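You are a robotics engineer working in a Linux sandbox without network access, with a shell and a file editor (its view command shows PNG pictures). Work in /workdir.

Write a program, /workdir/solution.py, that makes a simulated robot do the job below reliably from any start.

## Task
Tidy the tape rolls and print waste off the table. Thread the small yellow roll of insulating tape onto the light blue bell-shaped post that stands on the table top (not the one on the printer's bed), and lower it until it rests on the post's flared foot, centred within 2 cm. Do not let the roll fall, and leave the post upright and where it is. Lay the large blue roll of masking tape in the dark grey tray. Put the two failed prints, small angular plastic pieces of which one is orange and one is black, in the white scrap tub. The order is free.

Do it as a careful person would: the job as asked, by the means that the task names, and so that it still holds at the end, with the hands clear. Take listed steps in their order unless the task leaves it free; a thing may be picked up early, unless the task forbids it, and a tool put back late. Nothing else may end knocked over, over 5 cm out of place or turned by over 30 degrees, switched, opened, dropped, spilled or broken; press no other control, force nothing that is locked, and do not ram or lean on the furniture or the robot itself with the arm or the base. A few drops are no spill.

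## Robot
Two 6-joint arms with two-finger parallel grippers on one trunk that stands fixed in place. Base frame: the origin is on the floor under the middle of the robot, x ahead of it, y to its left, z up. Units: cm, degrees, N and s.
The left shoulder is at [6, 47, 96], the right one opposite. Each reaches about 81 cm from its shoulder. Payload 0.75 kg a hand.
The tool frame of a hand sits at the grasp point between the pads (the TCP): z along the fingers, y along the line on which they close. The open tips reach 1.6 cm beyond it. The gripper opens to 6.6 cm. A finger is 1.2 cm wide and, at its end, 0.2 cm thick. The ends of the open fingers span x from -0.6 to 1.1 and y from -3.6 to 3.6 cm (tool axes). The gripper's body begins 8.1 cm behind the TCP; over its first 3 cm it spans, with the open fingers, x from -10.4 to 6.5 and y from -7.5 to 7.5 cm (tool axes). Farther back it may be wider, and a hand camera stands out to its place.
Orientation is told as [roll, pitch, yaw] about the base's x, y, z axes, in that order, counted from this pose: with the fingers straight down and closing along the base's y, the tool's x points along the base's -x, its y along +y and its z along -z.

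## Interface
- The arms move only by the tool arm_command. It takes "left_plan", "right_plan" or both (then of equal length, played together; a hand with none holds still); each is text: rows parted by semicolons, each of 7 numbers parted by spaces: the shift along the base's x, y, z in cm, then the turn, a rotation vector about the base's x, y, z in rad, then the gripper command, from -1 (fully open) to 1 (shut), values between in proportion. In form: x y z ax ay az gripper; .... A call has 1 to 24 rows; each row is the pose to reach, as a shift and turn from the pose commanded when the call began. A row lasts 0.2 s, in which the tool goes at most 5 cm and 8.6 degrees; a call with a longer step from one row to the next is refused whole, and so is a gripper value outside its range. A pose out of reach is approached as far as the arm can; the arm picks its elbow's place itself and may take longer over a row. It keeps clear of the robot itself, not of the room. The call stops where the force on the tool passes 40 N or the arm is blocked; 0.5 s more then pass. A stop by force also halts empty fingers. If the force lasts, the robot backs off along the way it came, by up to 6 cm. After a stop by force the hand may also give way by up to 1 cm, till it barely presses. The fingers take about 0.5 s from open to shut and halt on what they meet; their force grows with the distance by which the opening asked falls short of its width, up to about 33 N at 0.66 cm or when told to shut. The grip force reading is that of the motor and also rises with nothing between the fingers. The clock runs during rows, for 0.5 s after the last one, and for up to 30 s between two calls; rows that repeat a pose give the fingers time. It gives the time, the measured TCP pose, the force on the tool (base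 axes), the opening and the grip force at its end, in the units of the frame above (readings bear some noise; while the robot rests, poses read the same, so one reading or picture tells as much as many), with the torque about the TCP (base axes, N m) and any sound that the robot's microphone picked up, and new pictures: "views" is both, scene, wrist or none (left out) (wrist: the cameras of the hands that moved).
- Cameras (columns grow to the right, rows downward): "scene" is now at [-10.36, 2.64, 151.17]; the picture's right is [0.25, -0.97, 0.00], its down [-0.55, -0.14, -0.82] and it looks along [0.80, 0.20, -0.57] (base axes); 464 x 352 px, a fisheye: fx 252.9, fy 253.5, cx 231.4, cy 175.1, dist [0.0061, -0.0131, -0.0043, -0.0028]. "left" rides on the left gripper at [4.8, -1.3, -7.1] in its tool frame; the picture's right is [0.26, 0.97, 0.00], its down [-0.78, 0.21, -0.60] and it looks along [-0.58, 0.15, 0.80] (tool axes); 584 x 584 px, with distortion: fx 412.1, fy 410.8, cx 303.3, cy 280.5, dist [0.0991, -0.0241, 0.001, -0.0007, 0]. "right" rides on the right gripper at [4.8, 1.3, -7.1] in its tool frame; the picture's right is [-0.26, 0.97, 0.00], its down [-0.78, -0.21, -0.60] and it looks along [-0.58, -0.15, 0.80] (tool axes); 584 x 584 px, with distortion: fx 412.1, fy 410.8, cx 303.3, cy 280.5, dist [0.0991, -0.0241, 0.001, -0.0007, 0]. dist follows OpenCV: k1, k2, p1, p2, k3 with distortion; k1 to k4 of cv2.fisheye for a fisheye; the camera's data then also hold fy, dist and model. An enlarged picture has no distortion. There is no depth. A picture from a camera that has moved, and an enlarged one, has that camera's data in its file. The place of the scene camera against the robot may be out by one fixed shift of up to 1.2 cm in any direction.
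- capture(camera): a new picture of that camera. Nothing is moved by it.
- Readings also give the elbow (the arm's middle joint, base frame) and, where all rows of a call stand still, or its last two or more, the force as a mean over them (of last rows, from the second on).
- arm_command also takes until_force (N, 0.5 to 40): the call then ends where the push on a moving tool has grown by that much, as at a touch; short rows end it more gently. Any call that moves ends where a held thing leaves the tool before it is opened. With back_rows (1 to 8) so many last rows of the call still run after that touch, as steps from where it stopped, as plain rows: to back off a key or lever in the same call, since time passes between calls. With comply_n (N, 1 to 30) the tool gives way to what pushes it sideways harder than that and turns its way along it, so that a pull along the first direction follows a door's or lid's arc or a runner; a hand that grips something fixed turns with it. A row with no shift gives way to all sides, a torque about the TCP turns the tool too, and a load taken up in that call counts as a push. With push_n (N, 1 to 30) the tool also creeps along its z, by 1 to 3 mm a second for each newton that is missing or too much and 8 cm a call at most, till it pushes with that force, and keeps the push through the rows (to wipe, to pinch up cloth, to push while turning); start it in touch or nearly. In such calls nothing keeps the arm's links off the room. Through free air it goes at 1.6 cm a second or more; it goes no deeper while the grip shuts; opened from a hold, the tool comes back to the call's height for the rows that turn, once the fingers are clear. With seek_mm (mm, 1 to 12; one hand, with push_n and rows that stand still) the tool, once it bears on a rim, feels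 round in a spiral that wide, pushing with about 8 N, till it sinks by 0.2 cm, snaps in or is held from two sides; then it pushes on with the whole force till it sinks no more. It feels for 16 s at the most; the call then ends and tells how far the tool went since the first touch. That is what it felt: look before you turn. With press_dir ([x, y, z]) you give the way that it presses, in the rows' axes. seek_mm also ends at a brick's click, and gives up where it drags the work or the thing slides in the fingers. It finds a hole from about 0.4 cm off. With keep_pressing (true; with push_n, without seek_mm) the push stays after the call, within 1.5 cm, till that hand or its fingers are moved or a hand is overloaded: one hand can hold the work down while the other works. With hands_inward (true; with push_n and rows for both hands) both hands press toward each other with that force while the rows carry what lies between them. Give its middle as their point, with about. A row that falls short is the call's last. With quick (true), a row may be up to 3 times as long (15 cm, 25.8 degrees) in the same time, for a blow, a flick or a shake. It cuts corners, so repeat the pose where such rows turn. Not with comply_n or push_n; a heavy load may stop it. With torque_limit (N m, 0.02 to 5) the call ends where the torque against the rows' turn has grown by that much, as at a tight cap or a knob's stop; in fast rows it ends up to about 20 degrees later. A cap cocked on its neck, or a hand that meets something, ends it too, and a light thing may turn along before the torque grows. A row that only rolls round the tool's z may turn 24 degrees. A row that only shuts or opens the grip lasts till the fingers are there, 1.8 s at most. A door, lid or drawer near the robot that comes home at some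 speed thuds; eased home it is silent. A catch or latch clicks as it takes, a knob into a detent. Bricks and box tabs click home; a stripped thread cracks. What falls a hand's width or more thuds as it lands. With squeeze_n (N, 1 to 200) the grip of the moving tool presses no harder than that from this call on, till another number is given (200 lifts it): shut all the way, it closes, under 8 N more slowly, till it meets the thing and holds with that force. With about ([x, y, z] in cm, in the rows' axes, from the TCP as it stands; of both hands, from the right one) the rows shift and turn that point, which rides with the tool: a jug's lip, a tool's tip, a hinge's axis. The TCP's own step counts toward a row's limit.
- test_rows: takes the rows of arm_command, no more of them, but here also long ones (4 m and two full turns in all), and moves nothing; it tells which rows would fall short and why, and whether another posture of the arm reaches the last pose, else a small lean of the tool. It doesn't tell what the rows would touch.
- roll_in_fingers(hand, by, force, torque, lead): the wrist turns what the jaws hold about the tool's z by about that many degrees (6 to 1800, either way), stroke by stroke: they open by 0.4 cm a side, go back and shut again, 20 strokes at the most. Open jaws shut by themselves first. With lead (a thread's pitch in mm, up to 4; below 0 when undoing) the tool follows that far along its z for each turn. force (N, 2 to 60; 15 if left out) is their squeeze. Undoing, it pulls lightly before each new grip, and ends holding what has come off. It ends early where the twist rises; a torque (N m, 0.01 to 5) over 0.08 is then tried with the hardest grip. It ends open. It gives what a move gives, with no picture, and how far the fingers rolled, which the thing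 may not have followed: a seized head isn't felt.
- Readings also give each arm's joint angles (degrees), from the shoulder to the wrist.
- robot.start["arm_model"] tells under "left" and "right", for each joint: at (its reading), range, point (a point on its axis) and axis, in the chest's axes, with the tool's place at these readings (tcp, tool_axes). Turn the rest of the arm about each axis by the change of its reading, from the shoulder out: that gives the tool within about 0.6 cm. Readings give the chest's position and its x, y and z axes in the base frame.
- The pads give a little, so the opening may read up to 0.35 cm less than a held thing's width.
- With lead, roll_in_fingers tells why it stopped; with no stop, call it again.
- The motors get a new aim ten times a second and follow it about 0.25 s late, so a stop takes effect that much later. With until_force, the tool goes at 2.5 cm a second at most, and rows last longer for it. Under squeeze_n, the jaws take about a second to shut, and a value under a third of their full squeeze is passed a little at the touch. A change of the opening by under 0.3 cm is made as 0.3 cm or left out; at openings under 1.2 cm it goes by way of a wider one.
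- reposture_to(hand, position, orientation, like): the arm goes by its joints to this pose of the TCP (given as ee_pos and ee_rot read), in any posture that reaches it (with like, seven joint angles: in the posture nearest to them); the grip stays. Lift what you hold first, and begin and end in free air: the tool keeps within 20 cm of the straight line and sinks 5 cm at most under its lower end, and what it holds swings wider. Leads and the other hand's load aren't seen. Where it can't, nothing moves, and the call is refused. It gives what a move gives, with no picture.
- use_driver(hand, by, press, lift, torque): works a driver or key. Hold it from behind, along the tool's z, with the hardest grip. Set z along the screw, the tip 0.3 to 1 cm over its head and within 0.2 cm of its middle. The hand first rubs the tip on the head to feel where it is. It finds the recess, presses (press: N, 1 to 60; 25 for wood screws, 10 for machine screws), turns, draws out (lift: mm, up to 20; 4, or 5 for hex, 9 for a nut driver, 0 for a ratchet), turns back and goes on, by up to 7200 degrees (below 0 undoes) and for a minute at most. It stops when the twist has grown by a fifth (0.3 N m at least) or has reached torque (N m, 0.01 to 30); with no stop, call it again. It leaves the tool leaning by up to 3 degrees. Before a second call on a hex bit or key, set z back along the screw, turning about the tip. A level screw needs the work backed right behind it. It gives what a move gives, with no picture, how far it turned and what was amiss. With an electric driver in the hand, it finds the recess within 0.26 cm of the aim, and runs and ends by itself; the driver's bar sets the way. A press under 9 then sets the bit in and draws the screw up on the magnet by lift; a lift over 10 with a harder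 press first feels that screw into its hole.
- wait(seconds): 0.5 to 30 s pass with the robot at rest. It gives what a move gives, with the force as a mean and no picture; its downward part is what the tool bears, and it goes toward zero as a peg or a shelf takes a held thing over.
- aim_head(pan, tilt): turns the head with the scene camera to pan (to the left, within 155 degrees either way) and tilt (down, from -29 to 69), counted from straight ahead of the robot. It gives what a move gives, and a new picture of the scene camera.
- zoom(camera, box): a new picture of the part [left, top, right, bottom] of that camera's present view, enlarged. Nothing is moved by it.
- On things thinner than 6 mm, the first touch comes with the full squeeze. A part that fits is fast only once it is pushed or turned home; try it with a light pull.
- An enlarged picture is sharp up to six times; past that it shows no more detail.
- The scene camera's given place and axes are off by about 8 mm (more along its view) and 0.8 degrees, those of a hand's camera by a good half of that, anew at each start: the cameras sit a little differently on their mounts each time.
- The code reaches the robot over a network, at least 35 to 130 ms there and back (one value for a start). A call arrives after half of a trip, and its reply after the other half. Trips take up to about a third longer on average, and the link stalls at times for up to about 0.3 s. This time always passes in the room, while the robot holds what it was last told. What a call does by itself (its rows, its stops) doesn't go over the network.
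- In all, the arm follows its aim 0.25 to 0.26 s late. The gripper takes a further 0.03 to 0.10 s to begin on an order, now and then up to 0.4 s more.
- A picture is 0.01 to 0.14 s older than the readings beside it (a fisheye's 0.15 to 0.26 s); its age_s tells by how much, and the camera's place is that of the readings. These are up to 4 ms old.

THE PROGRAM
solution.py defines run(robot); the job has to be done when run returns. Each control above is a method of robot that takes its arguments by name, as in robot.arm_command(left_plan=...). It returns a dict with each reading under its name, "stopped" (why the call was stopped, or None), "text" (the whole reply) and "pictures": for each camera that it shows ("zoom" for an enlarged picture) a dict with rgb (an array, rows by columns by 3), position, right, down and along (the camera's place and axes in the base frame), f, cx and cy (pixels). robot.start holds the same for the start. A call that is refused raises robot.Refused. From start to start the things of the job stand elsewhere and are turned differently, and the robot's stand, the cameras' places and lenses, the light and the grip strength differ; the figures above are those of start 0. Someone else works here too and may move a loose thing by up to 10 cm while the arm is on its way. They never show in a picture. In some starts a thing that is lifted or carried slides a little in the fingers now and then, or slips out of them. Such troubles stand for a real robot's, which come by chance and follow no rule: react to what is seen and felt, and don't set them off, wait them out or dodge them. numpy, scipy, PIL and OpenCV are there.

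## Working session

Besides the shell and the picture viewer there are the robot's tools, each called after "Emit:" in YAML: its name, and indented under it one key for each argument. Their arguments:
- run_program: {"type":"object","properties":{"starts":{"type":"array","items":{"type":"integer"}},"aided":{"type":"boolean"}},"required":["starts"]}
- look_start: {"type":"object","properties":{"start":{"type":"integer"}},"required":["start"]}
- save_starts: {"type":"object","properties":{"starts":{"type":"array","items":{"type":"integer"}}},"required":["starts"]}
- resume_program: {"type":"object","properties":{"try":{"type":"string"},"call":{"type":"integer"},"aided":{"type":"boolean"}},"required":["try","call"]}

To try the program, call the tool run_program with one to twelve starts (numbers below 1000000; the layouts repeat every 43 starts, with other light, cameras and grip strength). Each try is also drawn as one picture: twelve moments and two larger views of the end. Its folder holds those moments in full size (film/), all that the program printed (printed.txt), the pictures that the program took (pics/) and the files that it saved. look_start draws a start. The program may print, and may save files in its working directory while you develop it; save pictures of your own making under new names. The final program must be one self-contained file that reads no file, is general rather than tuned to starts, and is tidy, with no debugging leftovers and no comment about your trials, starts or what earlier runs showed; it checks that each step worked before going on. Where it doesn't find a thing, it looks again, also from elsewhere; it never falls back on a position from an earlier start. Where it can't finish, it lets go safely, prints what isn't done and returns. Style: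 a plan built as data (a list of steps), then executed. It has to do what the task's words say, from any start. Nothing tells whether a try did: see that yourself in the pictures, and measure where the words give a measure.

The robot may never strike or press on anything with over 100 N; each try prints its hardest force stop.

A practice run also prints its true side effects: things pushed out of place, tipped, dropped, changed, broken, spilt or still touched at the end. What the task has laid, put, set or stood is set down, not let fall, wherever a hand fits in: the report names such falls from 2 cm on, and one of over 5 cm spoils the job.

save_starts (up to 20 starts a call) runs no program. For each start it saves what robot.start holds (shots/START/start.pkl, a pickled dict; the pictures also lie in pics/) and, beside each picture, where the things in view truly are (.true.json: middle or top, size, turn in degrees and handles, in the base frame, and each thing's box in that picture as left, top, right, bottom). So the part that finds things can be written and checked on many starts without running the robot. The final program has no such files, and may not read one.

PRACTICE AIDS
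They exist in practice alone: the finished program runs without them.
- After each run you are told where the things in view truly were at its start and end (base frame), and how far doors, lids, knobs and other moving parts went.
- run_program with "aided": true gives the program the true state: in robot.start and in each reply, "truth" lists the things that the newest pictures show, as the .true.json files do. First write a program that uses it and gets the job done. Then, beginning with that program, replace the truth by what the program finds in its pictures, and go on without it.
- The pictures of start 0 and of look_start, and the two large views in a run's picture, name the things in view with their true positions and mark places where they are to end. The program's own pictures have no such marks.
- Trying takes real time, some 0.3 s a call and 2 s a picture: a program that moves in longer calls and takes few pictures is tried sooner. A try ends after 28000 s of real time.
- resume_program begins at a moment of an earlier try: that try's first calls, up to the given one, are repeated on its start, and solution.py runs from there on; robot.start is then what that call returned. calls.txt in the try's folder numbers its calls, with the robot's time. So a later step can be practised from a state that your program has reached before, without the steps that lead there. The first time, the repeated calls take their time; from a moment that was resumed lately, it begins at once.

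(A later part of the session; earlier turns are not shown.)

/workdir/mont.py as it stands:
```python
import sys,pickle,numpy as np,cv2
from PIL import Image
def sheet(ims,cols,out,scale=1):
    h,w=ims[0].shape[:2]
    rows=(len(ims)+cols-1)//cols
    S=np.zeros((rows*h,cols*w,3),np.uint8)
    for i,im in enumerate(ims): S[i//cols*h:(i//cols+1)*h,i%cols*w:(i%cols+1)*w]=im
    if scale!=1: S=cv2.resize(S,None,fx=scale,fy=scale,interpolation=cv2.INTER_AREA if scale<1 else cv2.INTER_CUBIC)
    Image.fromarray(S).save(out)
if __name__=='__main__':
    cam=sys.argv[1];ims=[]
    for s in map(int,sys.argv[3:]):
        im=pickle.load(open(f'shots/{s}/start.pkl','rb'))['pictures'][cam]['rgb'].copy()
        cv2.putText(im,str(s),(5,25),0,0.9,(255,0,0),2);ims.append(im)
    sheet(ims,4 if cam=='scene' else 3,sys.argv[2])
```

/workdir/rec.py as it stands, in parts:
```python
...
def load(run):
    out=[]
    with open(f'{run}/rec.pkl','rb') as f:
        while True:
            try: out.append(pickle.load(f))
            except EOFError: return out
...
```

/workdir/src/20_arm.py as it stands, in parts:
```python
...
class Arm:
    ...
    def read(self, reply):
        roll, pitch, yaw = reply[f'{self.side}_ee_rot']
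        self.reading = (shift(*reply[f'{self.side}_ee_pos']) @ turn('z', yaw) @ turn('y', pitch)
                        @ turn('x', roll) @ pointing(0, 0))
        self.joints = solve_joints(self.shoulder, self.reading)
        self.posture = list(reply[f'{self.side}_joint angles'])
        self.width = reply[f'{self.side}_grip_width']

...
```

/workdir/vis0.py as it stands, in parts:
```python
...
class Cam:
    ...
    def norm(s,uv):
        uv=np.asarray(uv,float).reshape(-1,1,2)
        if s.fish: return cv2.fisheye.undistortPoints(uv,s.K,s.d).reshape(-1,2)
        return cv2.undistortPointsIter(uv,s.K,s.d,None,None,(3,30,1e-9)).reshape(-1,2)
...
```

View /workdir/v/moved022.png

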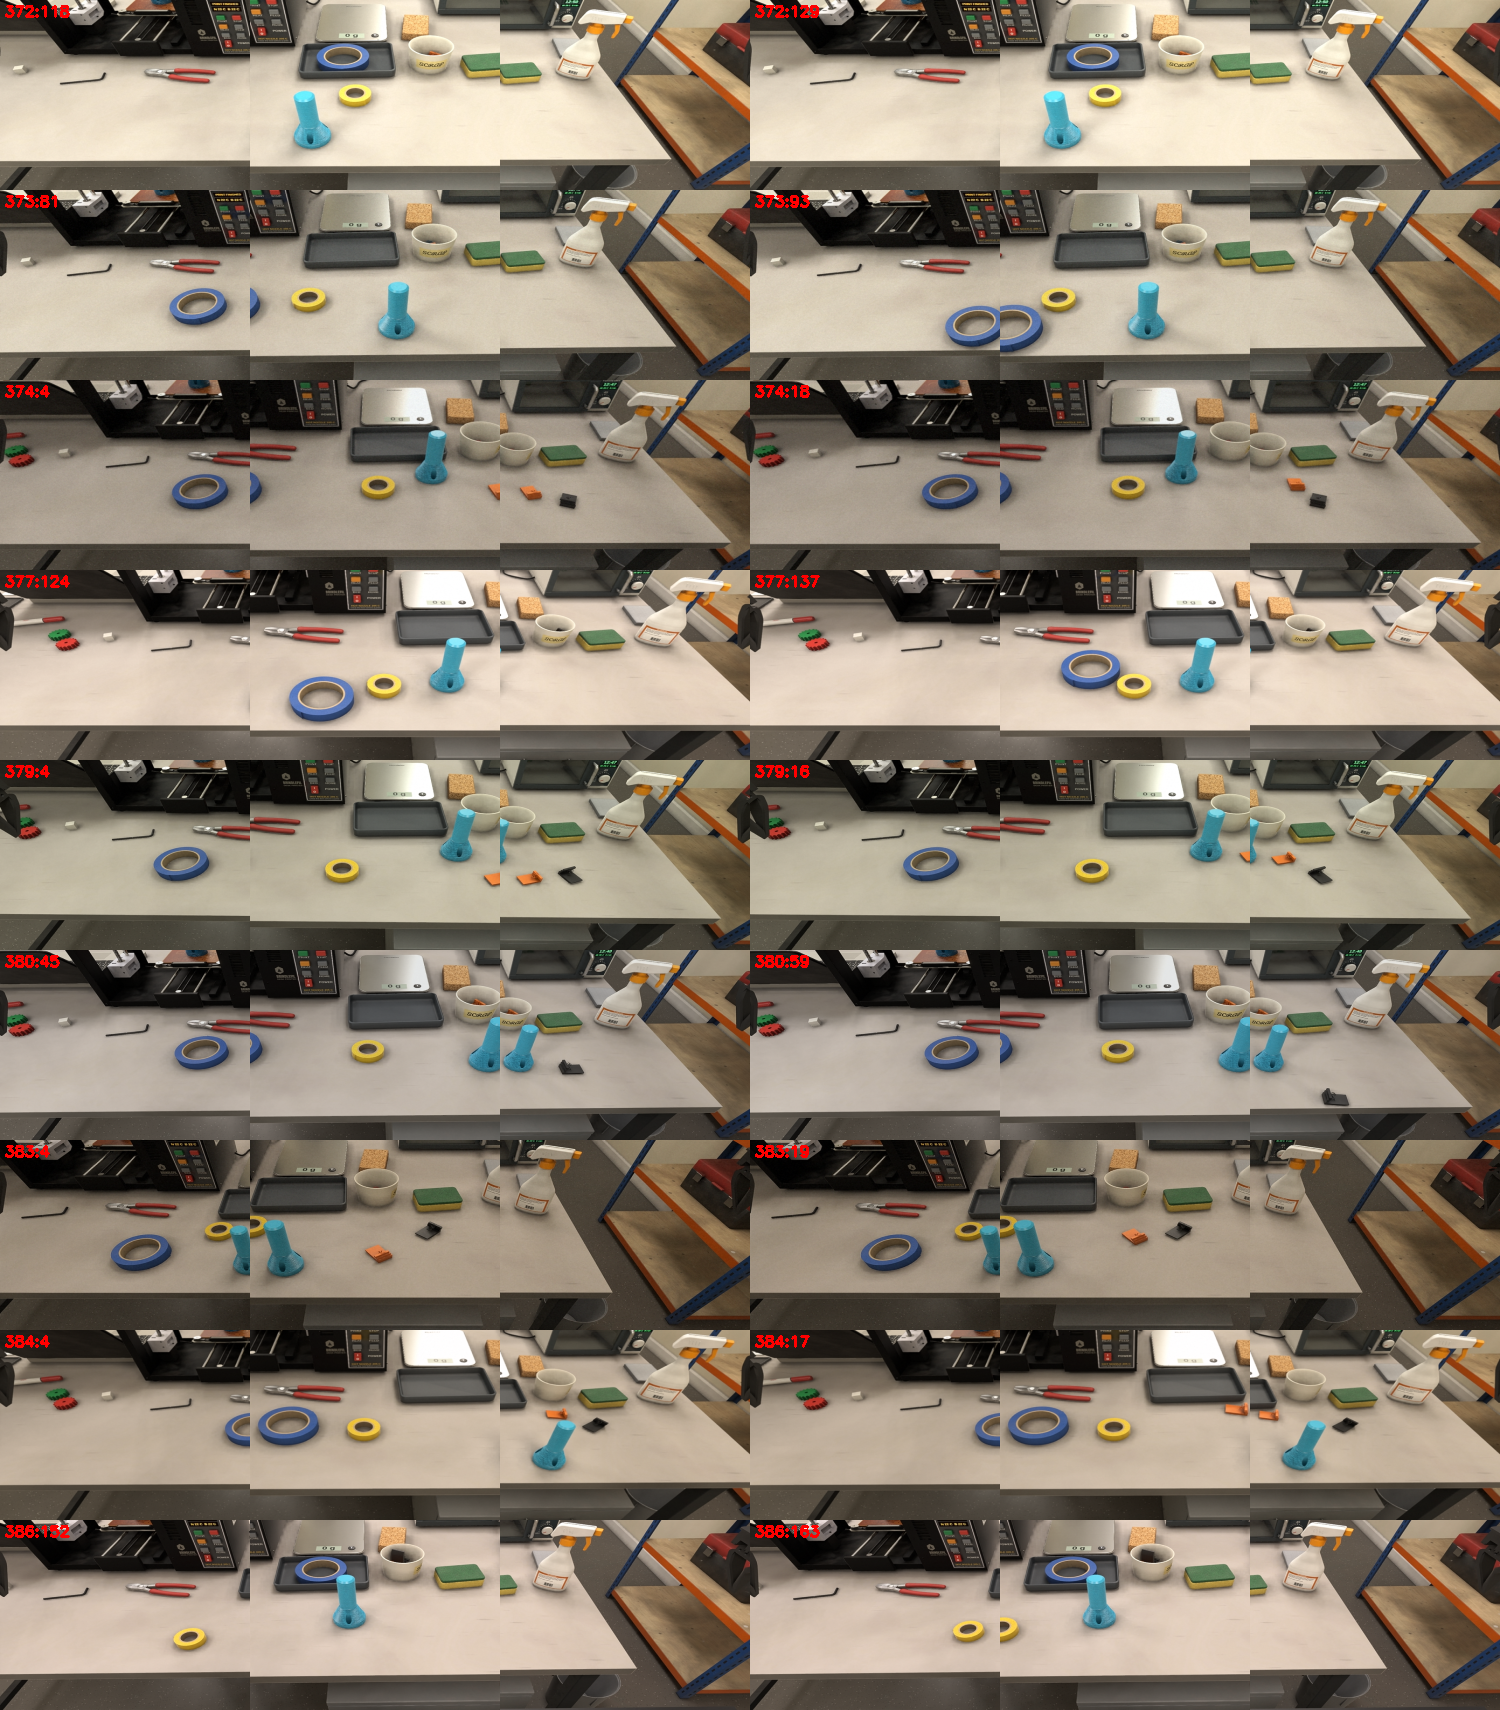

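Emit:
run_program:
  starts: [387,389,390,392,395,397,401,402,403,405,408,412]

```text
start 387: the program ran to its end; ended at 285 s after 143 calls; force stops 0; side effects: none; picture: runs/023_start387/film.png
truly, at the start (base frame, cm): insulating tape middle [34.1, 23.0, 90.9], turned 12.0 degrees; light blue printed post middle [31.4, 9.8, 96.9], turned -90.0 degrees; masking tape middle [36.6, 39.6, 91.2], turned -62.0 degrees; finished parts tray middle [58.5, 10.5, 91.4], turned -88.0 degrees; failed print middle [28.8, -11.1, 91.3], turned 60.0 degrees; scrap tub middle [61.3, -6.2, 93.5], turned -90.0 degrees; failed print middle [40.5, -4.9, 91.3], turned -16.0 degrees; bed cleaner spray trigger middle [55.5, -36.7, 108.0], turned to -0.0 degrees (shut 0.0, open 20.0); bed cleaner spray middle [57.0, -34.0, 101.2], turned 60.0 degrees; stop key middle [65.4, 25.7, 106.1], slid to -0.0 (shut 0.0, open 0.3); feed key middle [65.4, 25.7, 103.0], slid to -0.0 (shut 0.0, open 0.3); print key middle [65.4, 29.3, 106.1], slid to -0.0 (shut 0.0, open 0.3); heat key middle [65.4, 29.3, 103.0], slid to -0.0 (shut 0.0, open 0.3); home key middle [65.4, 25.7, 99.9], slid to -0.0 (shut 0.0, open 0.3); bed key middle [65.4, 29.3, 99.9], slid to -0.0 (shut 0.0, open 0.3); printer power switch middle [65.2, 29.3, 96.7], turned to 14.0 degrees (shut -14.0, open 14.0)
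truly, at the end (base frame, cm): insulating tape middle [31.4, 9.7, 95.8], turned -4.0 degrees; light blue printed post middle [31.4, 9.7, 96.9], turned -90.0 degrees; masking tape middle [58.5, 11.0, 91.6], turned -71.0 degrees; finished parts tray middle [58.5, 10.5, 91.4], turned -88.0 degrees; scrap tub middle [61.3, -6.2, 93.5], turned -90.0 degrees; bed cleaner spray trigger middle [55.5, -36.7, 108.0], turned to -0.0 degrees (shut 0.0, open 20.0); bed cleaner spray middle [57.0, -34.0, 101.2], turned 60.0 degrees; hex key middle [55.0, 64.0, 90.2], turned -78.0 degrees; pliers middle [57.3, 41.0, 90.8], turned 82.0 degrees
truly, parts that move: bed cleaner spray trigger turns from 0 (shut) to 20 (open) degrees: -0 at the start, -0 to -0 on the way, -0 at the end; stop key slides from 0 (shut) to 3 (open) mm: -0 at the start, -0 to -0 on the way, -0 at the end; feed key slides from 0 (shut) to 3 (open) mm: -0 at the start, -0 to -0 on the way, -0 at the end; print key slides from 0 (shut) to 3 (open) mm: -0 at the start, -0 to -0 on the way, -0 at the end; heat key slides from 0 (shut) to 3 (open) mm: -0 at the start, -0 to -0 on the way, -0 at the end; home key slides from 0 (shut) to 3 (open) mm: -0 at the start, -0 to -0 on the way, -0 at the end; bed key slides from 0 (shut) to 3 (open) mm: -0 at the start, -0 to -0 on the way, -0 at the end; printer power switch turns from -14 (shut) to 14 (open) degrees: 14 at the start, 14 to 14 on the way, 14 at the end

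start 389: the program ran to its end; ended at 274 s after 141 calls; force stops 0; side effects: none; picture: runs/023_start389/film.png
truly, at the start (base frame, cm): insulating tape middle [35.5, 27.0, 90.9], turned 12.0 degrees; light blue printed post middle [40.0, 4.5, 96.9], turned -90.0 degrees; masking tape middle [40.0, 42.5, 91.2], turned -111.0 degrees; finished parts tray middle [62.3, 14.6, 91.4], turned 91.0 degrees; failed print middle [35.6, -7.0, 91.3], turned -59.0 degrees; scrap tub middle [63.0, -2.0, 93.5], turned -90.0 degrees; failed print middle [48.6, -2.4, 91.3], turned 13.0 degrees; bed cleaner spray trigger middle [60.5, -31.7, 108.0], turned to -0.0 degrees (shut 0.0, open 20.0); sponge middle [61.0, -14.0, 91.6]; bed cleaner spray middle [62.0, -29.0, 101.2], turned 60.0 degrees
truly, at the end (base frame, cm): insulating tape middle [40.1, 4.5, 95.8], turned -5.0 degrees; light blue printed post middle [40.1, 4.5, 96.9], turned -90.0 degrees; masking tape middle [62.2, 15.0, 91.6], turned -122.0 degrees; finished parts tray middle [62.3, 14.6, 91.4], turned 91.0 degrees; scrap tub middle [62.9, -2.0, 93.5], turned -90.0 degrees; bed cleaner spray trigger middle [60.5, -31.7, 108.0], turned to -0.0 degrees (shut 0.0, open 20.0)
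truly, parts that move: bed cleaner spray trigger turns from 0 (shut) to 20 (open) degrees: -0 at the start, -0 to -0 on the way, -0 at the end; bench scale tare button slides from 0 (shut) to 2 (open) mm: -0 at the start, -0 to -0 on the way, -0 at the end; filament dryer door turns from 0 (shut) to 110 (open) degrees: 0 at the start, 0 to 0 on the way, 0 at the end; feed key slides from 0 (shut) to 3 (open) mm: -0 at the start, -0 to -0 on the way, -0 at the end; stop key slides from 0 (shut) to 3 (open) mm: -0 at the start, -0 to -0 on the way, -0 at the end; home key slides from 0 (shut) to 3 (open) mm: -0 at the start, -0 to -0 on the way, -0 at the end; heat key slides from 0 (shut) to 3 (open) mm: -0 at the start, -0 to -0 on the way, -0 at the end; print key slides from 0 (shut) to 3 (open) mm: -0 at the start, -0 to -0 on the way, -0 at the end

start 390: the program ran to its end; ended at 289 s after 156 calls; force stops 0; side effects: none; picture: runs/023_start390/film.png
truly, at the start (base frame, cm): insulating tape middle [41.6, 1.7, 90.9], turned 142.0 degrees; light blue printed post middle [47.0, -19.9, 96.9], turned -90.0 degrees; masking tape middle [41.2, 21.3, 91.2], turned 79.0 degrees; finished parts tray middle [58.5, -14.5, 91.4], turned -88.0 degrees; failed print middle [39.1, -30.7, 91.3], turned -91.0 degrees; scrap tub middle [58.0, -32.0, 93.5], turned -90.0 degrees; failed print middle [44.6, -41.2, 91.3], turned -124.0 degrees; hex key middle [55.0, 39.0, 90.2], turned -78.0 degrees; sponge middle [56.0, -44.0, 91.6]; filament curl middle [59.6, -31.1, 91.1], turned -40.0 degrees; printed test cube middle [58.5, 56.0, 91.0], turned 21.0 degrees; printed gear middle [55.0, 65.0, 90.8], turned -90.0 degrees; bed cleaner spray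 middle [57.0, -59.0, 101.2], turned 60.0 degrees; printed gear middle [59.8, 69.5, 90.8], turned -53.0 degrees
truly, at the end (base frame, cm): insulating tape middle [47.0, -19.8, 95.8], turned 122.0 degrees; light blue printed post middle [47.0, -19.8, 96.9], turned -90.0 degrees; masking tape middle [58.6, -14.3, 91.6], turned 8.0 degrees; finished parts tray middle [58.5, -14.5, 91.4], turned -88.0 degrees; failed print middle [59.4, -31.0, 93.0], turned -51.0 degrees; scrap tub middle [58.0, -32.0, 93.5], turned -90.0 degrees; failed print middle [56.9, -33.5, 92.6], turned -42.0 degrees; bed cleaner spray trigger middle [55.5, -61.7, 108.0], turned to -0.0 degrees (shut 0.0, open 20.0); bed cleaner spray middle [57.0, -59.0, 101.2], turned 60.0 degrees; sponge middle [56.0, -44.0, 91.6]; hex key middle [55.0, 39.0, 90.2], turned -78.0 degrees; printed test cube middle [58.5, 56.0, 91.0], turned 21.0 degrees; printed gear middle [55.0, 65.0, 90.8], turned -90.0 degrees
truly, parts that move: bed cleaner spray trigger turns from 0 (shut) to 20 (open) degrees: -0 at the start, -0 to -0 on the way, -0 at the end; bench scale tare button slides from 0 (shut) to 2 (open) mm: -0 at the start, -0 to -0 on the way, -0 at the end; filament dryer door turns from 0 (shut) to 110 (open) degrees: 0 at the start, 0 to 0 on the way, 0 at the end; printer power switch turns from -14 (shut) to 14 (open) degrees: 14 at the start, 14 to 14 on the way, 14 at the end; head cable chain slides from 0 (shut) to 55 (open) mm: 0 at the start, 0 to 0 on the way, 0 at the end; printer gantry slides from 0 (shut) to 168 (open) mm: 0 at the start, 0 to 0 on the way, 0 at the end; bed key slides from 0 (shut) to 3 (open) mm: -0 at the start, -0 to -0 on the way, -0 at the end; home key slides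 from 0 (shut) to 3 (open) mm: -0 at the start, -0 to -0 on the way, -0 at the end

start 392: the program ran to its end; ended at 321 s after 168 calls; force stops 0; side effects: none; picture: runs/023_start392/film.png
truly, at the start (base frame, cm): insulating tape middle [36.3, -7.0, 90.9], turned 153.0 degrees; light blue printed post middle [47.0, -14.3, 96.9], turned -90.0 degrees; masking tape middle [38.1, 18.8, 91.2], turned 15.0 degrees; finished parts tray middle [58.5, -14.5, 91.4], turned -88.0 degrees; failed print middle [48.0, -32.7, 91.3], turned 125.0 degrees; scrap tub middle [58.0, -32.0, 93.5], turned -90.0 degrees; failed print middle [41.3, -32.1, 91.3], turned 80.0 degrees; hex key middle [55.0, 39.0, 90.2], turned -78.0 degrees; printed test cube middle [58.5, 56.0, 91.0], turned 21.0 degrees; printed gear middle [55.0, 65.0, 90.8], turned -90.0 degrees; sponge middle [56.0, -44.0, 91.6]; stop key middle [65.4, 0.6, 106.1], slid to -0.0 (shut 0.0, open 0.3); printed gear middle [59.8, 69.5, 90.8], turned -53.0 degrees
truly, at the end (base frame, cm): insulating tape middle [47.0, -14.3, 95.8], turned 140.0 degrees; light blue printed post middle [47.0, -14.3, 96.9], turned -90.0 degrees; masking tape middle [58.6, -14.6, 91.6], turned -45.0 degrees; finished parts tray middle [58.5, -14.5, 91.4], turned -88.0 degrees; failed print middle [59.2, -31.9, 93.0], turned 107.0 degrees; scrap tub middle [58.0, -32.0, 93.5], turned -90.0 degrees; bed cleaner spray trigger middle [55.5, -61.7, 108.0], turned to -0.0 degrees (shut 0.0, open 20.0); bed cleaner spray middle [57.0, -59.0, 101.2], turned 60.0 degrees; sponge middle [56.0, -44.0, 91.6]; hex key middle [55.0, 39.0, 90.2], turned -78.0 degrees; printed test cube middle [58.5, 56.0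, 91.0], turned 21.0 degrees; printed gear middle [55.0, 65.0, 90.8], turned -90.0 degrees
truly, parts that move: stop key slides from 0 (shut) to 3 (open) mm: -0 at the start, -0 to -0 on the way, -0 at the end; bed cleaner spray trigger turns from 0 (shut) to 20 (open) degrees: -0 at the start, -0 to -0 on the way, -0 at the end; bench scale tare button slides from 0 (shut) to 2 (open) mm: -0 at the start, -0 to -0 on the way, -0 at the end; filament dryer door turns from 0 (shut) to 110 (open) degrees: 0 at the start, 0 to 0 on the way, 0 at the end; feed key slides from 0 (shut) to 3 (open) mm: -0 at the start, -0 to -0 on the way, -0 at the end; home key slides from 0 (shut) to 3 (open) mm: -0 at the start, -0 to -0 on the way, -0 at the end; heat key slides from 0 (shut) to 3 (open) mm: -0 at the start, -0 to -0 on the way, -0 at the end; printer power switch turns from -14 (shut) to 14 (open) degrees: 14 at the start, 14 to 14 on the way, 14 at the end

start 395: the program ran to its end; ended at 317 s after 157 calls; force stops 0; side effects: none; picture: runs/023_start395/film.png
truly, at the start (base frame, cm): insulating tape middle [45.7, 1.5, 90.9], turned -148.0 degrees; light blue printed post middle [49.7, -7.2, 96.9], turned -90.0 degrees; masking tape middle [42.7, 25.9, 91.2], turned 167.0 degrees; finished parts tray middle [63.5, -9.5, 91.4], turned -88.0 degrees; failed print middle [49.4, -25.5, 91.3], turned 123.0 degrees; scrap tub middle [67.6, -27.2, 93.5], turned -171.0 degrees; failed print middle [44.9, -34.2, 91.3], turned 11.0 degrees; hex key middle [60.0, 44.0, 90.2], turned -78.0 degrees; printed test cube middle [63.5, 61.0, 91.0], turned 21.0 degrees; sponge middle [61.0, -39.0, 91.6]
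truly, at the end (base frame, cm): insulating tape middle [49.8, -7.2, 95.8], turned -124.0 degrees; light blue printed post middle [49.8, -7.2, 96.9], turned -90.0 degrees; masking tape middle [63.5, -10.6, 91.6], turned 140.0 degrees; finished parts tray middle [63.5, -9.5, 91.4], turned -88.0 degrees; failed print middle [68.4, -28.0, 93.0], turned 145.0 degrees; scrap tub middle [67.6, -27.2, 93.5], turned -171.0 degrees; bed cleaner spray trigger middle [60.5, -56.7, 108.0], turned to -0.0 degrees (shut 0.0, open 20.0); bed cleaner spray middle [62.0, -54.0, 101.2], turned 60.0 degrees; hex key middle [60.0, 44.0, 90.2], turned -78.0 degrees
truly, parts that move: bed cleaner spray trigger turns from 0 (shut) to 20 (open) degrees: -0 at the start, -0 to -0 on the way, -0 at the end; bench scale tare button slides from 0 (shut) to 2 (open) mm: -0 at the start, -0 to -0 on the way, -0 at the end; filament dryer door turns from 0 (shut) to 110 (open) degrees: 0 at the start, 0 to 0 on the way, 0 at the end; dryer dial turns from 0 (shut) to 240 (open) degrees: 0 at the start, 0 to 0 on the way, 0 at the end; top drawer unit drawer slides from 0 (shut) to 455 (open) mm: 0 at the start, 0 to 0 on the way, 0 at the end; home key slides from 0 (shut) to 3 (open) mm: -0 at the start, -0 to -0 on the way, -0 at the end; bed key slides from 0 (shut) to 3 (open) mm: -0 at the start, -0 to -0 on the way, -0 at the end; printer power switch turns from -14 (shut) to 14 (open) degrees: 14 at the start, 14 to 14 on the way, 14 at the end

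start 397: the program ran to its end; ended at 271 s after 145 calls; force stops 0; side effects: none; picture: runs/023_start397/film.png
truly, at the start (base frame, cm): insulating tape middle [44.0, 25.8, 90.9], turned 61.0 degrees; light blue printed post middle [36.2, 16.1, 96.9], turned -90.0 degrees; masking tape middle [37.6, 39.4, 91.2], turned 100.0 degrees; finished parts tray middle [58.5, 15.5, 91.4], turned -88.0 degrees; failed print middle [47.2, -2.8, 91.3], turned 55.0 degrees; scrap tub middle [61.9, -2.4, 93.5], turned 0.0 degrees; failed print middle [38.9, -1.2, 91.3], turned -14.0 degrees; bed cleaner spray trigger middle [55.5, -31.7, 108.0], turned to -0.0 degrees (shut 0.0, open 20.0); stop key middle [65.4, 30.7, 106.1], slid to -0.0 (shut 0.0, open 0.3); print key middle [65.4, 34.3, 106.1], slid to -0.0 (shut 0.0, open 0.3); feed key middle [65.4, 30.7, 103.0], slid to -0.0 (shut 0.0, open 0.3); heat key middle [65.4, 34.3, 103.0], slid to -0.0 (shut 0.0, open 0.3); bed cleaner spray middle [57.0, -29.0, 101.2], turned 60.0 degrees; home key middle [65.4, 30.7, 99.9], slid to -0.0 (shut 0.0, open 0.3); bed key middle [65.4, 34.3, 99.9], slid to -0.0 (shut 0.0, open 0.3); printer power switch middle [65.2, 34.3, 96.7], turned to 14.0 degrees (shut -14.0, open 14.0)
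truly, at the end (base frame, cm): insulating tape middle [36.1, 16.0, 95.8], turned 44.0 degrees; light blue printed post middle [36.1, 16.0, 96.9], turned -90.0 degrees; masking tape middle [58.7, 15.3, 91.6], turned 94.0 degrees; finished parts tray middle [58.5, 15.5, 91.4], turned -88.0 degrees; scrap tub middle [61.9, -2.4, 93.5], turned 0.0 degrees; bed cleaner spray trigger middle [55.5, -31.7, 108.0], turned to -0.0 degrees (shut 0.0, open 20.0); bed cleaner spray middle [57.0, -29.0, 101.2], turned 60.0 degrees; pliers middle [57.3, 46.0, 90.8], turned 82.0 degrees
truly, parts that move: bed cleaner spray trigger turns from 0 (shut) to 20 (open) degrees: -0 at the start, -0 to -0 on the way, -0 at the end; stop key slides from 0 (shut) to 3 (open) mm: -0 at the start, -0 to -0 on the way, -0 at the end; print key slides from 0 (shut) to 3 (open) mm: -0 at the start, -0 to -0 on the way, -0 at the end; feed key slides from 0 (shut) to 3 (open) mm: -0 at the start, -0 to -0 on the way, -0 at the end; heat key slides from 0 (shut) to 3 (open) mm: -0 at the start, -0 to -0 on the way, -0 at the end; home key slides from 0 (shut) to 3 (open) mm: -0 at the start, -0 to -0 on the way, -0 at the end; bed key slides from 0 (shut) to 3 (open) mm: -0 at the start, -0 to -0 on the way, -0 at the end; printer power switch turns from -14 (shut) to 14 (open) degrees: 14 at the start, 14 to 14 on the way, 14 at the end

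start 401: the program ran to its end; ended at 270 s after 138 calls; force stops 0; side effects: none; picture: runs/023_start401/film.png
truly, at the start (base frame, cm): insulating tape middle [50.0, 9.0, 90.9], turned 79.0 degrees; light blue printed post middle [35.1, -12.9, 96.9], turned -90.0 degrees; masking tape middle [37.6, 24.4, 91.2], turned 98.0 degrees; finished parts tray middle [51.7, -7.9, 91.4], turned -172.0 degrees; failed print middle [36.7, -24.2, 91.3], turned 99.0 degrees; scrap tub middle [61.1, -22.6, 93.5], turned 6.0 degrees; failed print middle [44.2, -30.5, 91.3], turned -177.0 degrees; sponge middle [56.0, -34.0, 91.6]; stop key middle [65.4, 10.7, 106.1], slid to -0.0 (shut 0.0, open 0.3); print key middle [65.4, 14.3, 106.1], slid to -0.0 (shut 0.0, open 0.3); feed key middle [65.4, 10.7, 103.0], slid to -0.0 (shut 0.0, open 0.3); heat key middle [65.4, 14.3, 103.0], slid to -0.0 (shut 0.0, open 0.3); home key middle [65.4, 10.7, 99.9], slid to -0.0 (shut 0.0, open 0.3); bed key middle [65.4, 14.3, 99.9], slid to -0.0 (shut 0.0, open 0.3); filament curl middle [63.0, -22.4, 91.1], turned 6.0 degrees; printer power switch middle [65.2, 14.3, 96.7], turned to 14.0 degrees (shut -14.0, open 14.0)
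truly, at the end (base frame, cm): insulating tape middle [35.1, -12.9, 95.8], turned 101.0 degrees; light blue printed post middle [35.1, -12.9, 96.9], turned -90.0 degrees; masking tape middle [50.1, -8.0, 91.6], turned 71.0 degrees; finished parts tray middle [51.7, -7.9, 91.4], turned -172.0 degrees; failed print middle [61.2, -22.2, 93.0], turned 115.0 degrees; scrap tub middle [61.1, -22.6, 93.5], turned 6.0 degrees; failed print middle [59.7, -21.4, 94.1], turned 124.0 degrees; bed cleaner spray trigger middle [55.5, -51.7, 108.0], turned to -0.0 degrees (shut 0.0, open 20.0); bed cleaner spray middle [57.0, -49.0, 101.2], turned 60.0 degrees; hex key middle [55.0, 49.0, 90.2], turned -78.0 degrees; sponge middle [56.0, -34.0, 91.6]
truly, parts that move: stop key slides from 0 (shut) to 3 (open) mm: -0 at the start, -0 to -0 on the way, -0 at the end; print key slides from 0 (shut) to 3 (open) mm: -0 at the start, -0 to -0 on the way, -0 at the end; feed key slides from 0 (shut) to 3 (open) mm: -0 at the start, -0 to -0 on the way, -0 at the end; heat key slides from 0 (shut) to 3 (open) mm: -0 at the start, -0 to -0 on the way, -0 at the end; home key slides from 0 (shut) to 3 (open) mm: -0 at the start, -0 to -0 on the way, -0 at the end; bed key slides from 0 (shut) to 3 (open) mm: -0 at the start, -0 to -0 on the way, -0 at the end; printer power switch turns from -14 (shut) to 14 (open) degrees: 14 at the start, 14 to 14 on the way, 14 at the end; bed cleaner spray trigger turns from 0 (shut) to 20 (open) degrees: -0 at the start, -0 to -0 on the way, -0 at the end

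start 402: the program ran to its end; ended at 330 s after 162 calls; force stops 0; side effects: none; picture: runs/023_start402/film.png
truly, at the start (base frame, cm): insulating tape middle [40.2, 26.8, 90.9], turned -101.0 degrees; light blue printed post middle [45.1, 9.0, 96.9], turned -90.0 degrees; masking tape middle [31.2, 47.3, 91.2], turned 86.0 degrees; finished parts tray middle [54.5, 27.1, 91.4], turned 71.0 degrees; failed print middle [47.5, -0.3, 91.3], turned -118.0 degrees; scrap tub middle [62.3, 4.2, 93.5], turned -89.0 degrees; failed print middle [42.1, -7.5, 91.3], turned -161.0 degrees; bed cleaner spray trigger middle [55.5, -26.7, 108.0], turned to -0.0 degrees (shut 0.0, open 20.0); stop key middle [65.4, 35.7, 106.1], slid to -0.0 (shut 0.0, open 0.3); print key middle [65.4, 39.3, 106.1], slid to -0.0 (shut 0.0, open 0.3); feed key middle [65.4, 35.7, 103.0], slid to -0.0 (shut 0.0, open 0.3); heat key middle [65.4, 39.3, 103.0], slid to -0.0 (shut 0.0, open 0.3); home key middle [65.4, 35.7, 99.9], slid to -0.0 (shut 0.0, open 0.3); bed key middle [65.4, 39.3, 99.9], slid to -0.0 (shut 0.0, open 0.3); bed cleaner spray middle [57.0, -24.0, 101.2], turned 60.0 degrees; printer power switch middle [65.2, 39.3, 96.7], turned to 14.0 degrees (shut -14.0, open 14.0)
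truly, at the end (base frame, cm): insulating tape middle [45.1, 9.0, 95.8], turned -116.0 degrees; light blue printed post middle [45.1, 9.0, 96.9], turned -90.0 degrees; masking tape middle [54.5, 27.1, 91.6], turned 71.0 degrees; finished parts tray middle [54.5, 27.1, 91.4], turned 71.0 degrees; scrap tub middle [62.2, 4.3, 93.5], turned -88.0 degrees; failed print middle [61.2, 2.6, 93.1], turned -137.0 degrees; bed cleaner spray trigger middle [55.5, -26.7, 108.0], turned to -0.0 degrees (shut 0.0, open 20.0); pliers middle [57.3, 51.0, 90.8], turned 82.0 degrees
truly, parts that move: bed cleaner spray trigger turns from 0 (shut) to 20 (open) degrees: -0 at the start, -0 to -0 on the way, -0 at the end; stop key slides from 0 (shut) to 3 (open) mm: -0 at the start, -0 to -0 on the way, -0 at the end; print key slides from 0 (shut) to 3 (open) mm: -0 at the start, -0 to -0 on the way, -0 at the end; feed key slides from 0 (shut) to 3 (open) mm: -0 at the start, -0 to -0 on the way, -0 at the end; heat key slides from 0 (shut) to 3 (open) mm: -0 at the start, -0 to -0 on the way, -0 at the end; home key slides from 0 (shut) to 3 (open) mm: -0 at the start, -0 to -0 on the way, -0 at the end; bed key slides from 0 (shut) to 3 (open) mm: -0 at the start, -0 to -0 on the way, -0 at the end; printer power switch turns from -14 (shut) to 14 (open) degrees: 14 at the start, 14 to 14 on the way, 14 at the end

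start 403: the program ran to its end; ended at 294 s after 143 calls; force stops 0; side effects: none; picture: runs/023_start403/film.png
truly, at the start (base frame, cm): insulating tape middle [44.4, 27.1, 90.9], turned -82.0 degrees; light blue printed post middle [36.6, -4.3, 96.9], turned -90.0 degrees; masking tape middle [44.1, 42.5, 91.2], turned 138.0 degrees; finished parts tray middle [54.3, 8.1, 91.4], turned 176.0 degrees; failed print middle [46.7, -3.9, 91.3], turned 127.0 degrees; scrap tub middle [58.0, -7.0, 93.5], turned -90.0 degrees; failed print middle [37.4, -12.9, 91.3], turned -89.0 degrees; bed cleaner spray trigger middle [55.5, -36.7, 108.0], turned to -0.0 degrees (shut 0.0, open 20.0); bed cleaner spray middle [57.0, -34.0, 101.2], turned 60.0 degrees; stop key middle [65.4, 25.7, 106.1], slid to -0.0 (shut 0.0, open 0.3); print key middle [65.4, 29.3, 106.1], slid to -0.0 (shut 0.0, open 0.3); feed key middle [65.4, 25.7, 103.0], slid to -0.0 (shut 0.0, open 0.3); heat key middle [65.4, 29.3, 103.0], slid to -0.0 (shut 0.0, open 0.3); home key middle [65.4, 25.7, 99.9], slid to -0.0 (shut 0.0, open 0.3); bed key middle [65.4, 29.3, 99.9], slid to -0.0 (shut 0.0, open 0.3); printer power switch middle [65.2, 29.3, 96.7], turned to 14.0 degrees (shut -14.0, open 14.0)
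truly, at the end (base frame, cm): insulating tape middle [36.7, -4.4, 95.8], turned -116.0 degrees; light blue printed post middle [36.7, -4.4, 96.9], turned -90.0 degrees; masking tape middle [54.0, 8.1, 91.6], turned 87.0 degrees; finished parts tray middle [54.3, 8.1, 91.4], turned 176.0 degrees; scrap tub middle [58.0, -7.0, 93.5], turned -90.0 degrees; bed cleaner spray trigger middle [55.5, -36.7, 108.0], turned to -0.0 degrees (shut 0.0, open 20.0); bed cleaner spray middle [57.0, -34.0, 101.2], turned 60.0 degrees; pliers middle [57.3, 41.0, 90.8], turned 82.0 degrees; hex key middle [55.0, 64.0, 90.2], turned -78.0 degrees
truly, parts that move: bed cleaner spray trigger turns from 0 (shut) to 20 (open) degrees: -0 at the start, -0 to -0 on the way, -0 at the end; stop key slides from 0 (shut) to 3 (open) mm: -0 at the start, -0 to -0 on the way, -0 at the end; print key slides from 0 (shut) to 3 (open) mm: -0 at the start, -0 to -0 on the way, -0 at the end; feed key slides from 0 (shut) to 3 (open) mm: -0 at the start, -0 to -0 on the way, -0 at the end; heat key slides from 0 (shut) to 3 (open) mm: -0 at the start, -0 to -0 on the way, -0 at the end; home key slides from 0 (shut) to 3 (open) mm: -0 at the start, -0 to -0 on the way, -0 at the end; bed key slides from 0 (shut) to 3 (open) mm: -0 at the start, -0 to -0 on the way, -0 at the end; printer power switch turns from -14 (shut) to 14 (open) degrees: 14 at the start, 14 to 14 on the way, 14 at the end

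start 405: the program ran to its end; ended at 290 s after 145 calls; force stops 0; side effects: none; picture: runs/023_start405/film.png
truly, at the start (base frame, cm): insulating tape middle [46.9, 11.3, 90.9], turned 157.0 degrees; light blue printed post middle [39.3, -11.0, 96.9], turned -90.0 degrees; masking tape middle [45.0, 27.3, 91.2], turned -121.0 degrees; finished parts tray middle [63.5, 0.5, 91.4], turned -88.0 degrees; failed print middle [38.2, -23.4, 91.3], turned 153.0 degrees; scrap tub middle [60.4, -17.1, 93.5], turned -175.0 degrees; failed print middle [45.8, -27.9, 91.3], turned -38.0 degrees; hex key middle [60.0, 54.0, 90.2], turned -78.0 degrees; sponge middle [61.0, -29.0, 91.6]; bed cleaner spray middle [62.0, -44.0, 101.2], turned 60.0 degrees; pliers middle [62.3, 31.0, 90.8], turned 82.0 degrees
truly, at the end (base frame, cm): insulating tape middle [39.3, -11.0, 95.8], turned 149.0 degrees; light blue printed post middle [39.3, -11.0, 96.9], turned -90.0 degrees; masking tape middle [63.1, 3.2, 91.6], turned -126.0 degrees; finished parts tray middle [63.5, 0.5, 91.4], turned -88.0 degrees; scrap tub middle [60.4, -17.1, 93.5], turned -175.0 degrees; bed cleaner spray trigger middle [60.5, -46.7, 108.0], turned to -0.0 degrees (shut 0.0, open 20.0); bed cleaner spray middle [62.0, -44.0, 101.2], turned 60.0 degrees; hex key middle [60.0, 54.0, 90.2], turned -78.0 degrees
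truly, parts that move: bed cleaner spray trigger turns from 0 (shut) to 20 (open) degrees: -0 at the start, -0 to -0 on the way, -0 at the end; bench scale tare button slides from 0 (shut) to 2 (open) mm: -0 at the start, -0 to -0 on the way, -0 at the end; filament dryer door turns from 0 (shut) to 110 (open) degrees: 0 at the start, 0 to 0 on the way, 0 at the end; feed key slides from 0 (shut) to 3 (open) mm: -0 at the start, -0 to -0 on the way, -0 at the end; home key slides from 0 (shut) to 3 (open) mm: -0 at the start, -0 to -0 on the way, -0 at the end; stop key slides from 0 (shut) to 3 (open) mm: -0 at the start, -0 to -0 on the way, -0 at the end; dryer dial turns from 0 (shut) to 240 (open) degrees: 0 at the start, 0 to 0 on the way, 0 at the end; bed key slides from 0 (shut) to 3 (open) mm: -0 at the start, -0 to -0 on the way, -0 at the end

start 408: the program ran to its end; ended at 276 s after 138 calls; force stops 0; side effects: none; picture: runs/023_start408/film.png
truly, at the start (base frame, cm): insulating tape middle [43.9, 24.9, 90.9], turned 138.0 degrees; light blue printed post middle [43.9, 6.2, 96.9], turned -90.0 degrees; masking tape middle [36.4, 40.3, 91.2], turned -91.0 degrees; finished parts tray middle [58.5, 10.5, 91.4], turned -88.0 degrees; failed print middle [28.9, -6.1, 91.3], turned 140.0 degrees; scrap tub middle [54.8, -6.5, 93.5], turned 3.0 degrees; failed print middle [42.4, -16.3, 91.3], turned -79.0 degrees; bed cleaner spray trigger middle [55.5, -36.7, 108.0], turned to -0.0 degrees (shut 0.0, open 20.0); bed cleaner spray middle [57.0, -34.0, 101.2], turned 60.0 degrees; stop key middle [65.4, 25.7, 106.1], slid to -0.0 (shut 0.0, open 0.3); print key middle [65.4, 29.3, 106.1], slid to -0.0 (shut 0.0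, open 0.3); feed key middle [65.4, 25.7, 103.0], slid to -0.0 (shut 0.0, open 0.3); heat key middle [65.4, 29.3, 103.0], slid to -0.0 (shut 0.0, open 0.3); home key middle [65.4, 25.7, 99.9], slid to -0.0 (shut 0.0, open 0.3); bed key middle [65.4, 29.3, 99.9], slid to -0.0 (shut 0.0, open 0.3); printer power switch middle [65.2, 29.3, 96.7], turned to 14.0 degrees (shut -14.0, open 14.0)
truly, at the end (base frame, cm): insulating tape middle [44.0, 6.1, 95.8], turned 119.0 degrees; light blue printed post middle [44.1, 6.1, 96.9], turned -90.0 degrees; masking tape middle [58.7, 10.8, 91.6], turned -101.0 degrees; finished parts tray middle [58.5, 10.5, 91.4], turned -88.0 degrees; scrap tub middle [54.8, -6.5, 93.5], turned 3.0 degrees; bed cleaner spray trigger middle [55.5, -36.7, 108.0], turned to -0.0 degrees (shut 0.0, open 20.0); bed cleaner spray middle [57.0, -34.0, 101.2], turned 60.0 degrees; pliers middle [57.3, 41.0, 90.8], turned 82.0 degrees; hex key middle [55.0, 64.0, 90.2], turned -78.0 degrees
truly, parts that move: bed cleaner spray trigger turns from 0 (shut) to 20 (open) degrees: -0 at the start, -0 to -0 on the way, -0 at the end; stop key slides from 0 (shut) to 3 (open) mm: -0 at the start, -0 to -0 on the way, -0 at the end; print key slides from 0 (shut) to 3 (open) mm: -0 at the start, -0 to -0 on the way, -0 at the end; feed key slides from 0 (shut) to 3 (open) mm: -0 at the start, -0 to -0 on the way, -0 at the end; heat key slides from 0 (shut) to 3 (open) mm: -0 at the start, -0 to -0 on the way, -0 at the end; home key slides from 0 (shut) to 3 (open) mm: -0 at the start, -0 to -0 on the way, -0 at the end; bed key slides from 0 (shut) to 3 (open) mm: -0 at the start, -0 to -0 on the way, -0 at the end; printer power switch turns from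 -14 (shut) to 14 (open) degrees: 14 at the start, 14 to 14 on the way, 14 at the end

start 412: the program ran to its end; ended at 309 s after 152 calls; force stops 0; side effects: none; picture: runs/023_start412/film.png
truly, at the start (base frame, cm): insulating tape middle [40.6, 24.1, 90.9], turned 105.0 degrees; light blue printed post middle [40.3, 15.7, 96.9], turned -90.0 degrees; masking tape middle [38.3, 36.4, 91.2], turned 2.0 degrees; finished parts tray middle [58.5, 15.5, 91.4], turned -88.0 degrees; failed print middle [46.2, -9.6, 91.3], turned 147.0 degrees; scrap tub middle [61.2, -1.2, 93.5], turned -1.0 degrees; failed print middle [36.8, -7.6, 91.3], turned 17.0 degrees; bed cleaner spray trigger middle [55.5, -31.7, 108.0], turned to -0.0 degrees (shut 0.0, open 20.0); bed cleaner spray middle [57.0, -29.0, 101.2], turned 60.0 degrees; stop key middle [65.4, 30.7, 106.1], slid to -0.0 (shut 0.0, open 0.3); feed key middle [65.4, 30.7, 103.0], slid to -0.0 (shut 0.0, open 0.3); print key middle [65.4, 34.3, 106.1], slid to -0.0 (shut 0.0, open 0.3); heat key middle [65.4, 34.3, 103.0], slid to -0.0 (shut 0.0, open 0.3); home key middle [65.4, 30.7, 99.9], slid to -0.0 (shut 0.0, open 0.3); bed key middle [65.4, 34.3, 99.9], slid to -0.0 (shut 0.0, open 0.3); printer power switch middle [65.2, 34.3, 96.7], turned to 14.0 degrees (shut -14.0, open 14.0)
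truly, at the end (base frame, cm): insulating tape middle [40.3, 15.5, 95.8], turned 101.0 degrees; light blue printed post middle [40.3, 15.5, 96.9], turned -90.0 degrees; masking tape middle [58.6, 15.8, 91.6], turned 6.0 degrees; finished parts tray middle [58.5, 15.5, 91.4], turned -88.0 degrees; scrap tub middle [61.0, -1.3, 93.5], turned -1.0 degrees; failed print middle [62.6, -0.5, 94.2], turned -57.0 degrees; bed cleaner spray trigger middle [55.5, -31.7, 108.0], turned to -0.0 degrees (shut 0.0, open 20.0); pliers middle [57.3, 46.0, 90.8], turned 82.0 degrees; bed cleaner spray middle [57.0, -29.0, 101.2], turned 60.0 degrees
truly, parts that move: bed cleaner spray trigger turns from 0 (shut) to 20 (open) degrees: -0 at the start, -0 to -0 on the way, -0 at the end; stop key slides from 0 (shut) to 3 (open) mm: -0 at the start, -0 to -0 on the way, -0 at the end; feed key slides from 0 (shut) to 3 (open) mm: -0 at the start, -0 to -0 on the way, -0 at the end; print key slides from 0 (shut) to 3 (open) mm: -0 at the start, -0 to -0 on the way, -0 at the end; heat key slides from 0 (shut) to 3 (open) mm: -0 at the start, -0 to -0 on the way, -0 at the end; home key slides from 0 (shut) to 3 (open) mm: -0 at the start, -0 to -0 on the way, -0 at the end; bed key slides from 0 (shut) to 3 (open) mm: -0 at the start, -0 to -0 on the way, -0 at the end; printer power switch turns from -14 (shut) to 14 (open) degrees: 14 at the start, 14 to 14 on the way, 14 at the end
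```

```bash
cd /workdir && cat > tubs4.py <<'E'
"""call patterns, and the hand picture taken after the last release over the tub (unaided runs)"""
import sys,glob,json,cv2,numpy as np
from mont import sheet
run=sys.argv[1]; T=eval(sys.argv[2]); ims=[]; N=380
for s,(x,y) in T.items():
    L=[l.split() for l in open(f'runs/{run}_start{s}/calls.txt')]
    k=''.join({'arm_command':'a','capture':'c','zoom':'z','reposture_to':'R','aim_head':'h'}[l[3]] for l in L)
    print(s,'stops',[(l[0],l[1]) for l in L[2:] if l[3]=='reposture_to'],'printed',repr(open(f'runs/{run}_start{s}/printed.txt').read()))
    print('   ',' | '.join(k.split('zzz')))
    print('   ',' '.join(f.split('/')[-1][:3] for f in sorted(glob.glob(f'runs/{run}_start{s}/pics/*_zoom.png'))))
    C=[(f,json.load(open(f))) for f in sorted(glob.glob(f'runs/{run}_start{s}/pics/*.json')) if f.endswith(('left.json','right.json'))]
    d=[np.linalg.norm(np.array([x,y,93.])-c['position']) for f,c in C]
    last=max(i for i,v in enumerate(d) if v<13.5)
    f,c=C[last+1]
    im=cv2.resize(cv2.imread(f[:-4]+'png')[:400,92:492,::-1].copy(),(N,N),interpolation=cv2.INTER_AREA)
    cv2.putText(im,f"{s}:{f.split('/')[-1][:-5]}",(4,N-8),0,0.6,(255,0,0),2); ims.append(im)
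sheet(ims,4,f'v/tubs{run}.png')
E
python tubs4.py 023 "{387:(61.3,-6.2),389:(62.9,-2),390:(58,-32),392:(58,-32),395:(67.6,-27.2),397:(61.9,-2.4),401:(61.1,-22.6),402:(62.2,4.3),403:(58,-7),405:(60.4,-17.1),408:(54.8,-6.5),412:(61,-1.3)}"
```

```text
387 stops [] printed ''
    RRh | acacacaacaacaczacacacaaaaaca | acacacaacaacaczacacacaaaaacacaca | acacacaacaacaaczacaacacacaaaaaaca | acacacacacaacaczacacacacaaaaaaca | 
    004 005 006 025 042 043 044 063 084 085 086 105 125 126 127 145 164 165 166
389 stops [] printed ''
    RRh | acacacaacaacaczacacacaaaaacaa | acacacaacaacaczacacacaaaaacacaca | acacacaacaacaaczacacacaaaaaaca | acacacacacaacaczacacacacaaaaaaca | 
    004 005 006 025 043 044 045 064 085 086 087 106 123 124 125 143 162 163 164
390 stops [] printed ''
    RRh | acacacaacaacaczacacacaaaaaca | acacacaacaacaczacacacaaaaaca | acacaacaacacacaaaa | acacacaacaacaczacacacaaaaaaca | acacacacacaacaczacacacacaaaaaaca | 
    004 005 006 025 042 043 044 063 080 081 082 104 105 106 123 140 141 142 160 179 180 181
392 stops [] printed ''
    RRh | acacacza | acacacaacaacaczacacacaaaaaca | acacacaacaacaczacacacaaaaaca | acacaacaacacacaaaaa | acacacaacaacaczacacacaaaaaaca | acacacacacaacaczacacacacaaaaaaca | 
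    004 005 006 015 018 019 020 039 056 057 058 077 094 095 096 120 121 122 139 156 157 158 176 194 195 196
395 stops [] printed ''
    RRh | acacacaacaacaczacacacaaaaaca | acacacaacaacaczacacacaaaaaca | acacaacaacacacaaaa | acacacaacaacaaczacacacaaaaaaca | acacacacacaacaczacacacacaaaaaaca | 
    004 005 006 025 042 043 044 063 080 081 082 104 105 106 125 141 142 143 161 180 181 182
397 stops [] printed ''
    RRh | acacacaacaacaczacacacaaaaacacaca | acacacaaczaacaczacacacaaaaacacaca | acacacaacaacaaczacacacaaaaaaca | acacacacacaacaczacacacacaaaaaaca | 
    004 005 006 025 047 048 049 061 069 090 091 092 111 128 129 130 148 167 168 169
401 stops [] printed ''
    RRh | acacacaacaacaczacacacaaaaaca | acacacaaczaacaczacacacaaaaaca | acacacaacaacaaczacacacaaaaaaca | acacacacacaacaaczacacacacaaaaaaca | 
    004 005 006 025 043 044 045 057 065 082 083 084 103 121 122 123 142 161 162 163
402 stops [] printed ''
    RRh | acacaacaacacacaaaa | acacacaacaacaczacacacaaaaacacaca | acacacaacaacaczacacacaaaaacaca | acacacaacaacaczacacacaaaaaaca | acacacacacaacaczacacacacaaaaaaca | 
    004 005 006 031 032 033 052 074 075 076 094 113 114 115 132 149 150 151 169 187 188 189
403 stops [] printed ''
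    RRh | acacacaacacacaacaacaczacacacaaaaaca | acacacaacaacaczacacacaaaaacaa | acacacaacaacaczacacacaaaaaaca | acacacacacaacaczacacacacaaaaaaca | 
    004 005 006 035 053 054 055 074 091 092 093 111 128 129 130 148 167 168 169
405 stops [] printed ''
    RRh | acacacaacaacaczacacacaaaaaca | acacaca | acacacaacaacaczacacacaaaaaca | acacacaacaacaczacacacaaaaaaca | acacacacacaacaczacacacacaaaaaaca | 
    004 005 006 025 043 044 045 055 056 057 076 092 094 095 113 130 131 132 150 169 170 171
408 stops [] printed ''
    RRh | acacacaacaacaczacacacaaaaaca | acacacaacaacaczacacacaaaaacaca | acacacaacaacaaczacacacaaaaaaca | acacacacacaacaczacacacacaaaaaaca | 
    004 005 006 025 043 044 045 064 084 085 086 105 122 123 124 142 162 163 164
412 stops [] printed ''
    RRh | acacacza | acacacaacaacaczacacacaaaaacacaca | acacacaacaacaczacacacaaaaacaa | acacacaacaacaaczacacacaaaaaaca | acacacacacaacaczacacacacaaaaaaca | 
    004 005 006 015 018 019 020 039 061 062 063 081 098 099 100 119 135 136 137 155 174 175 176
```

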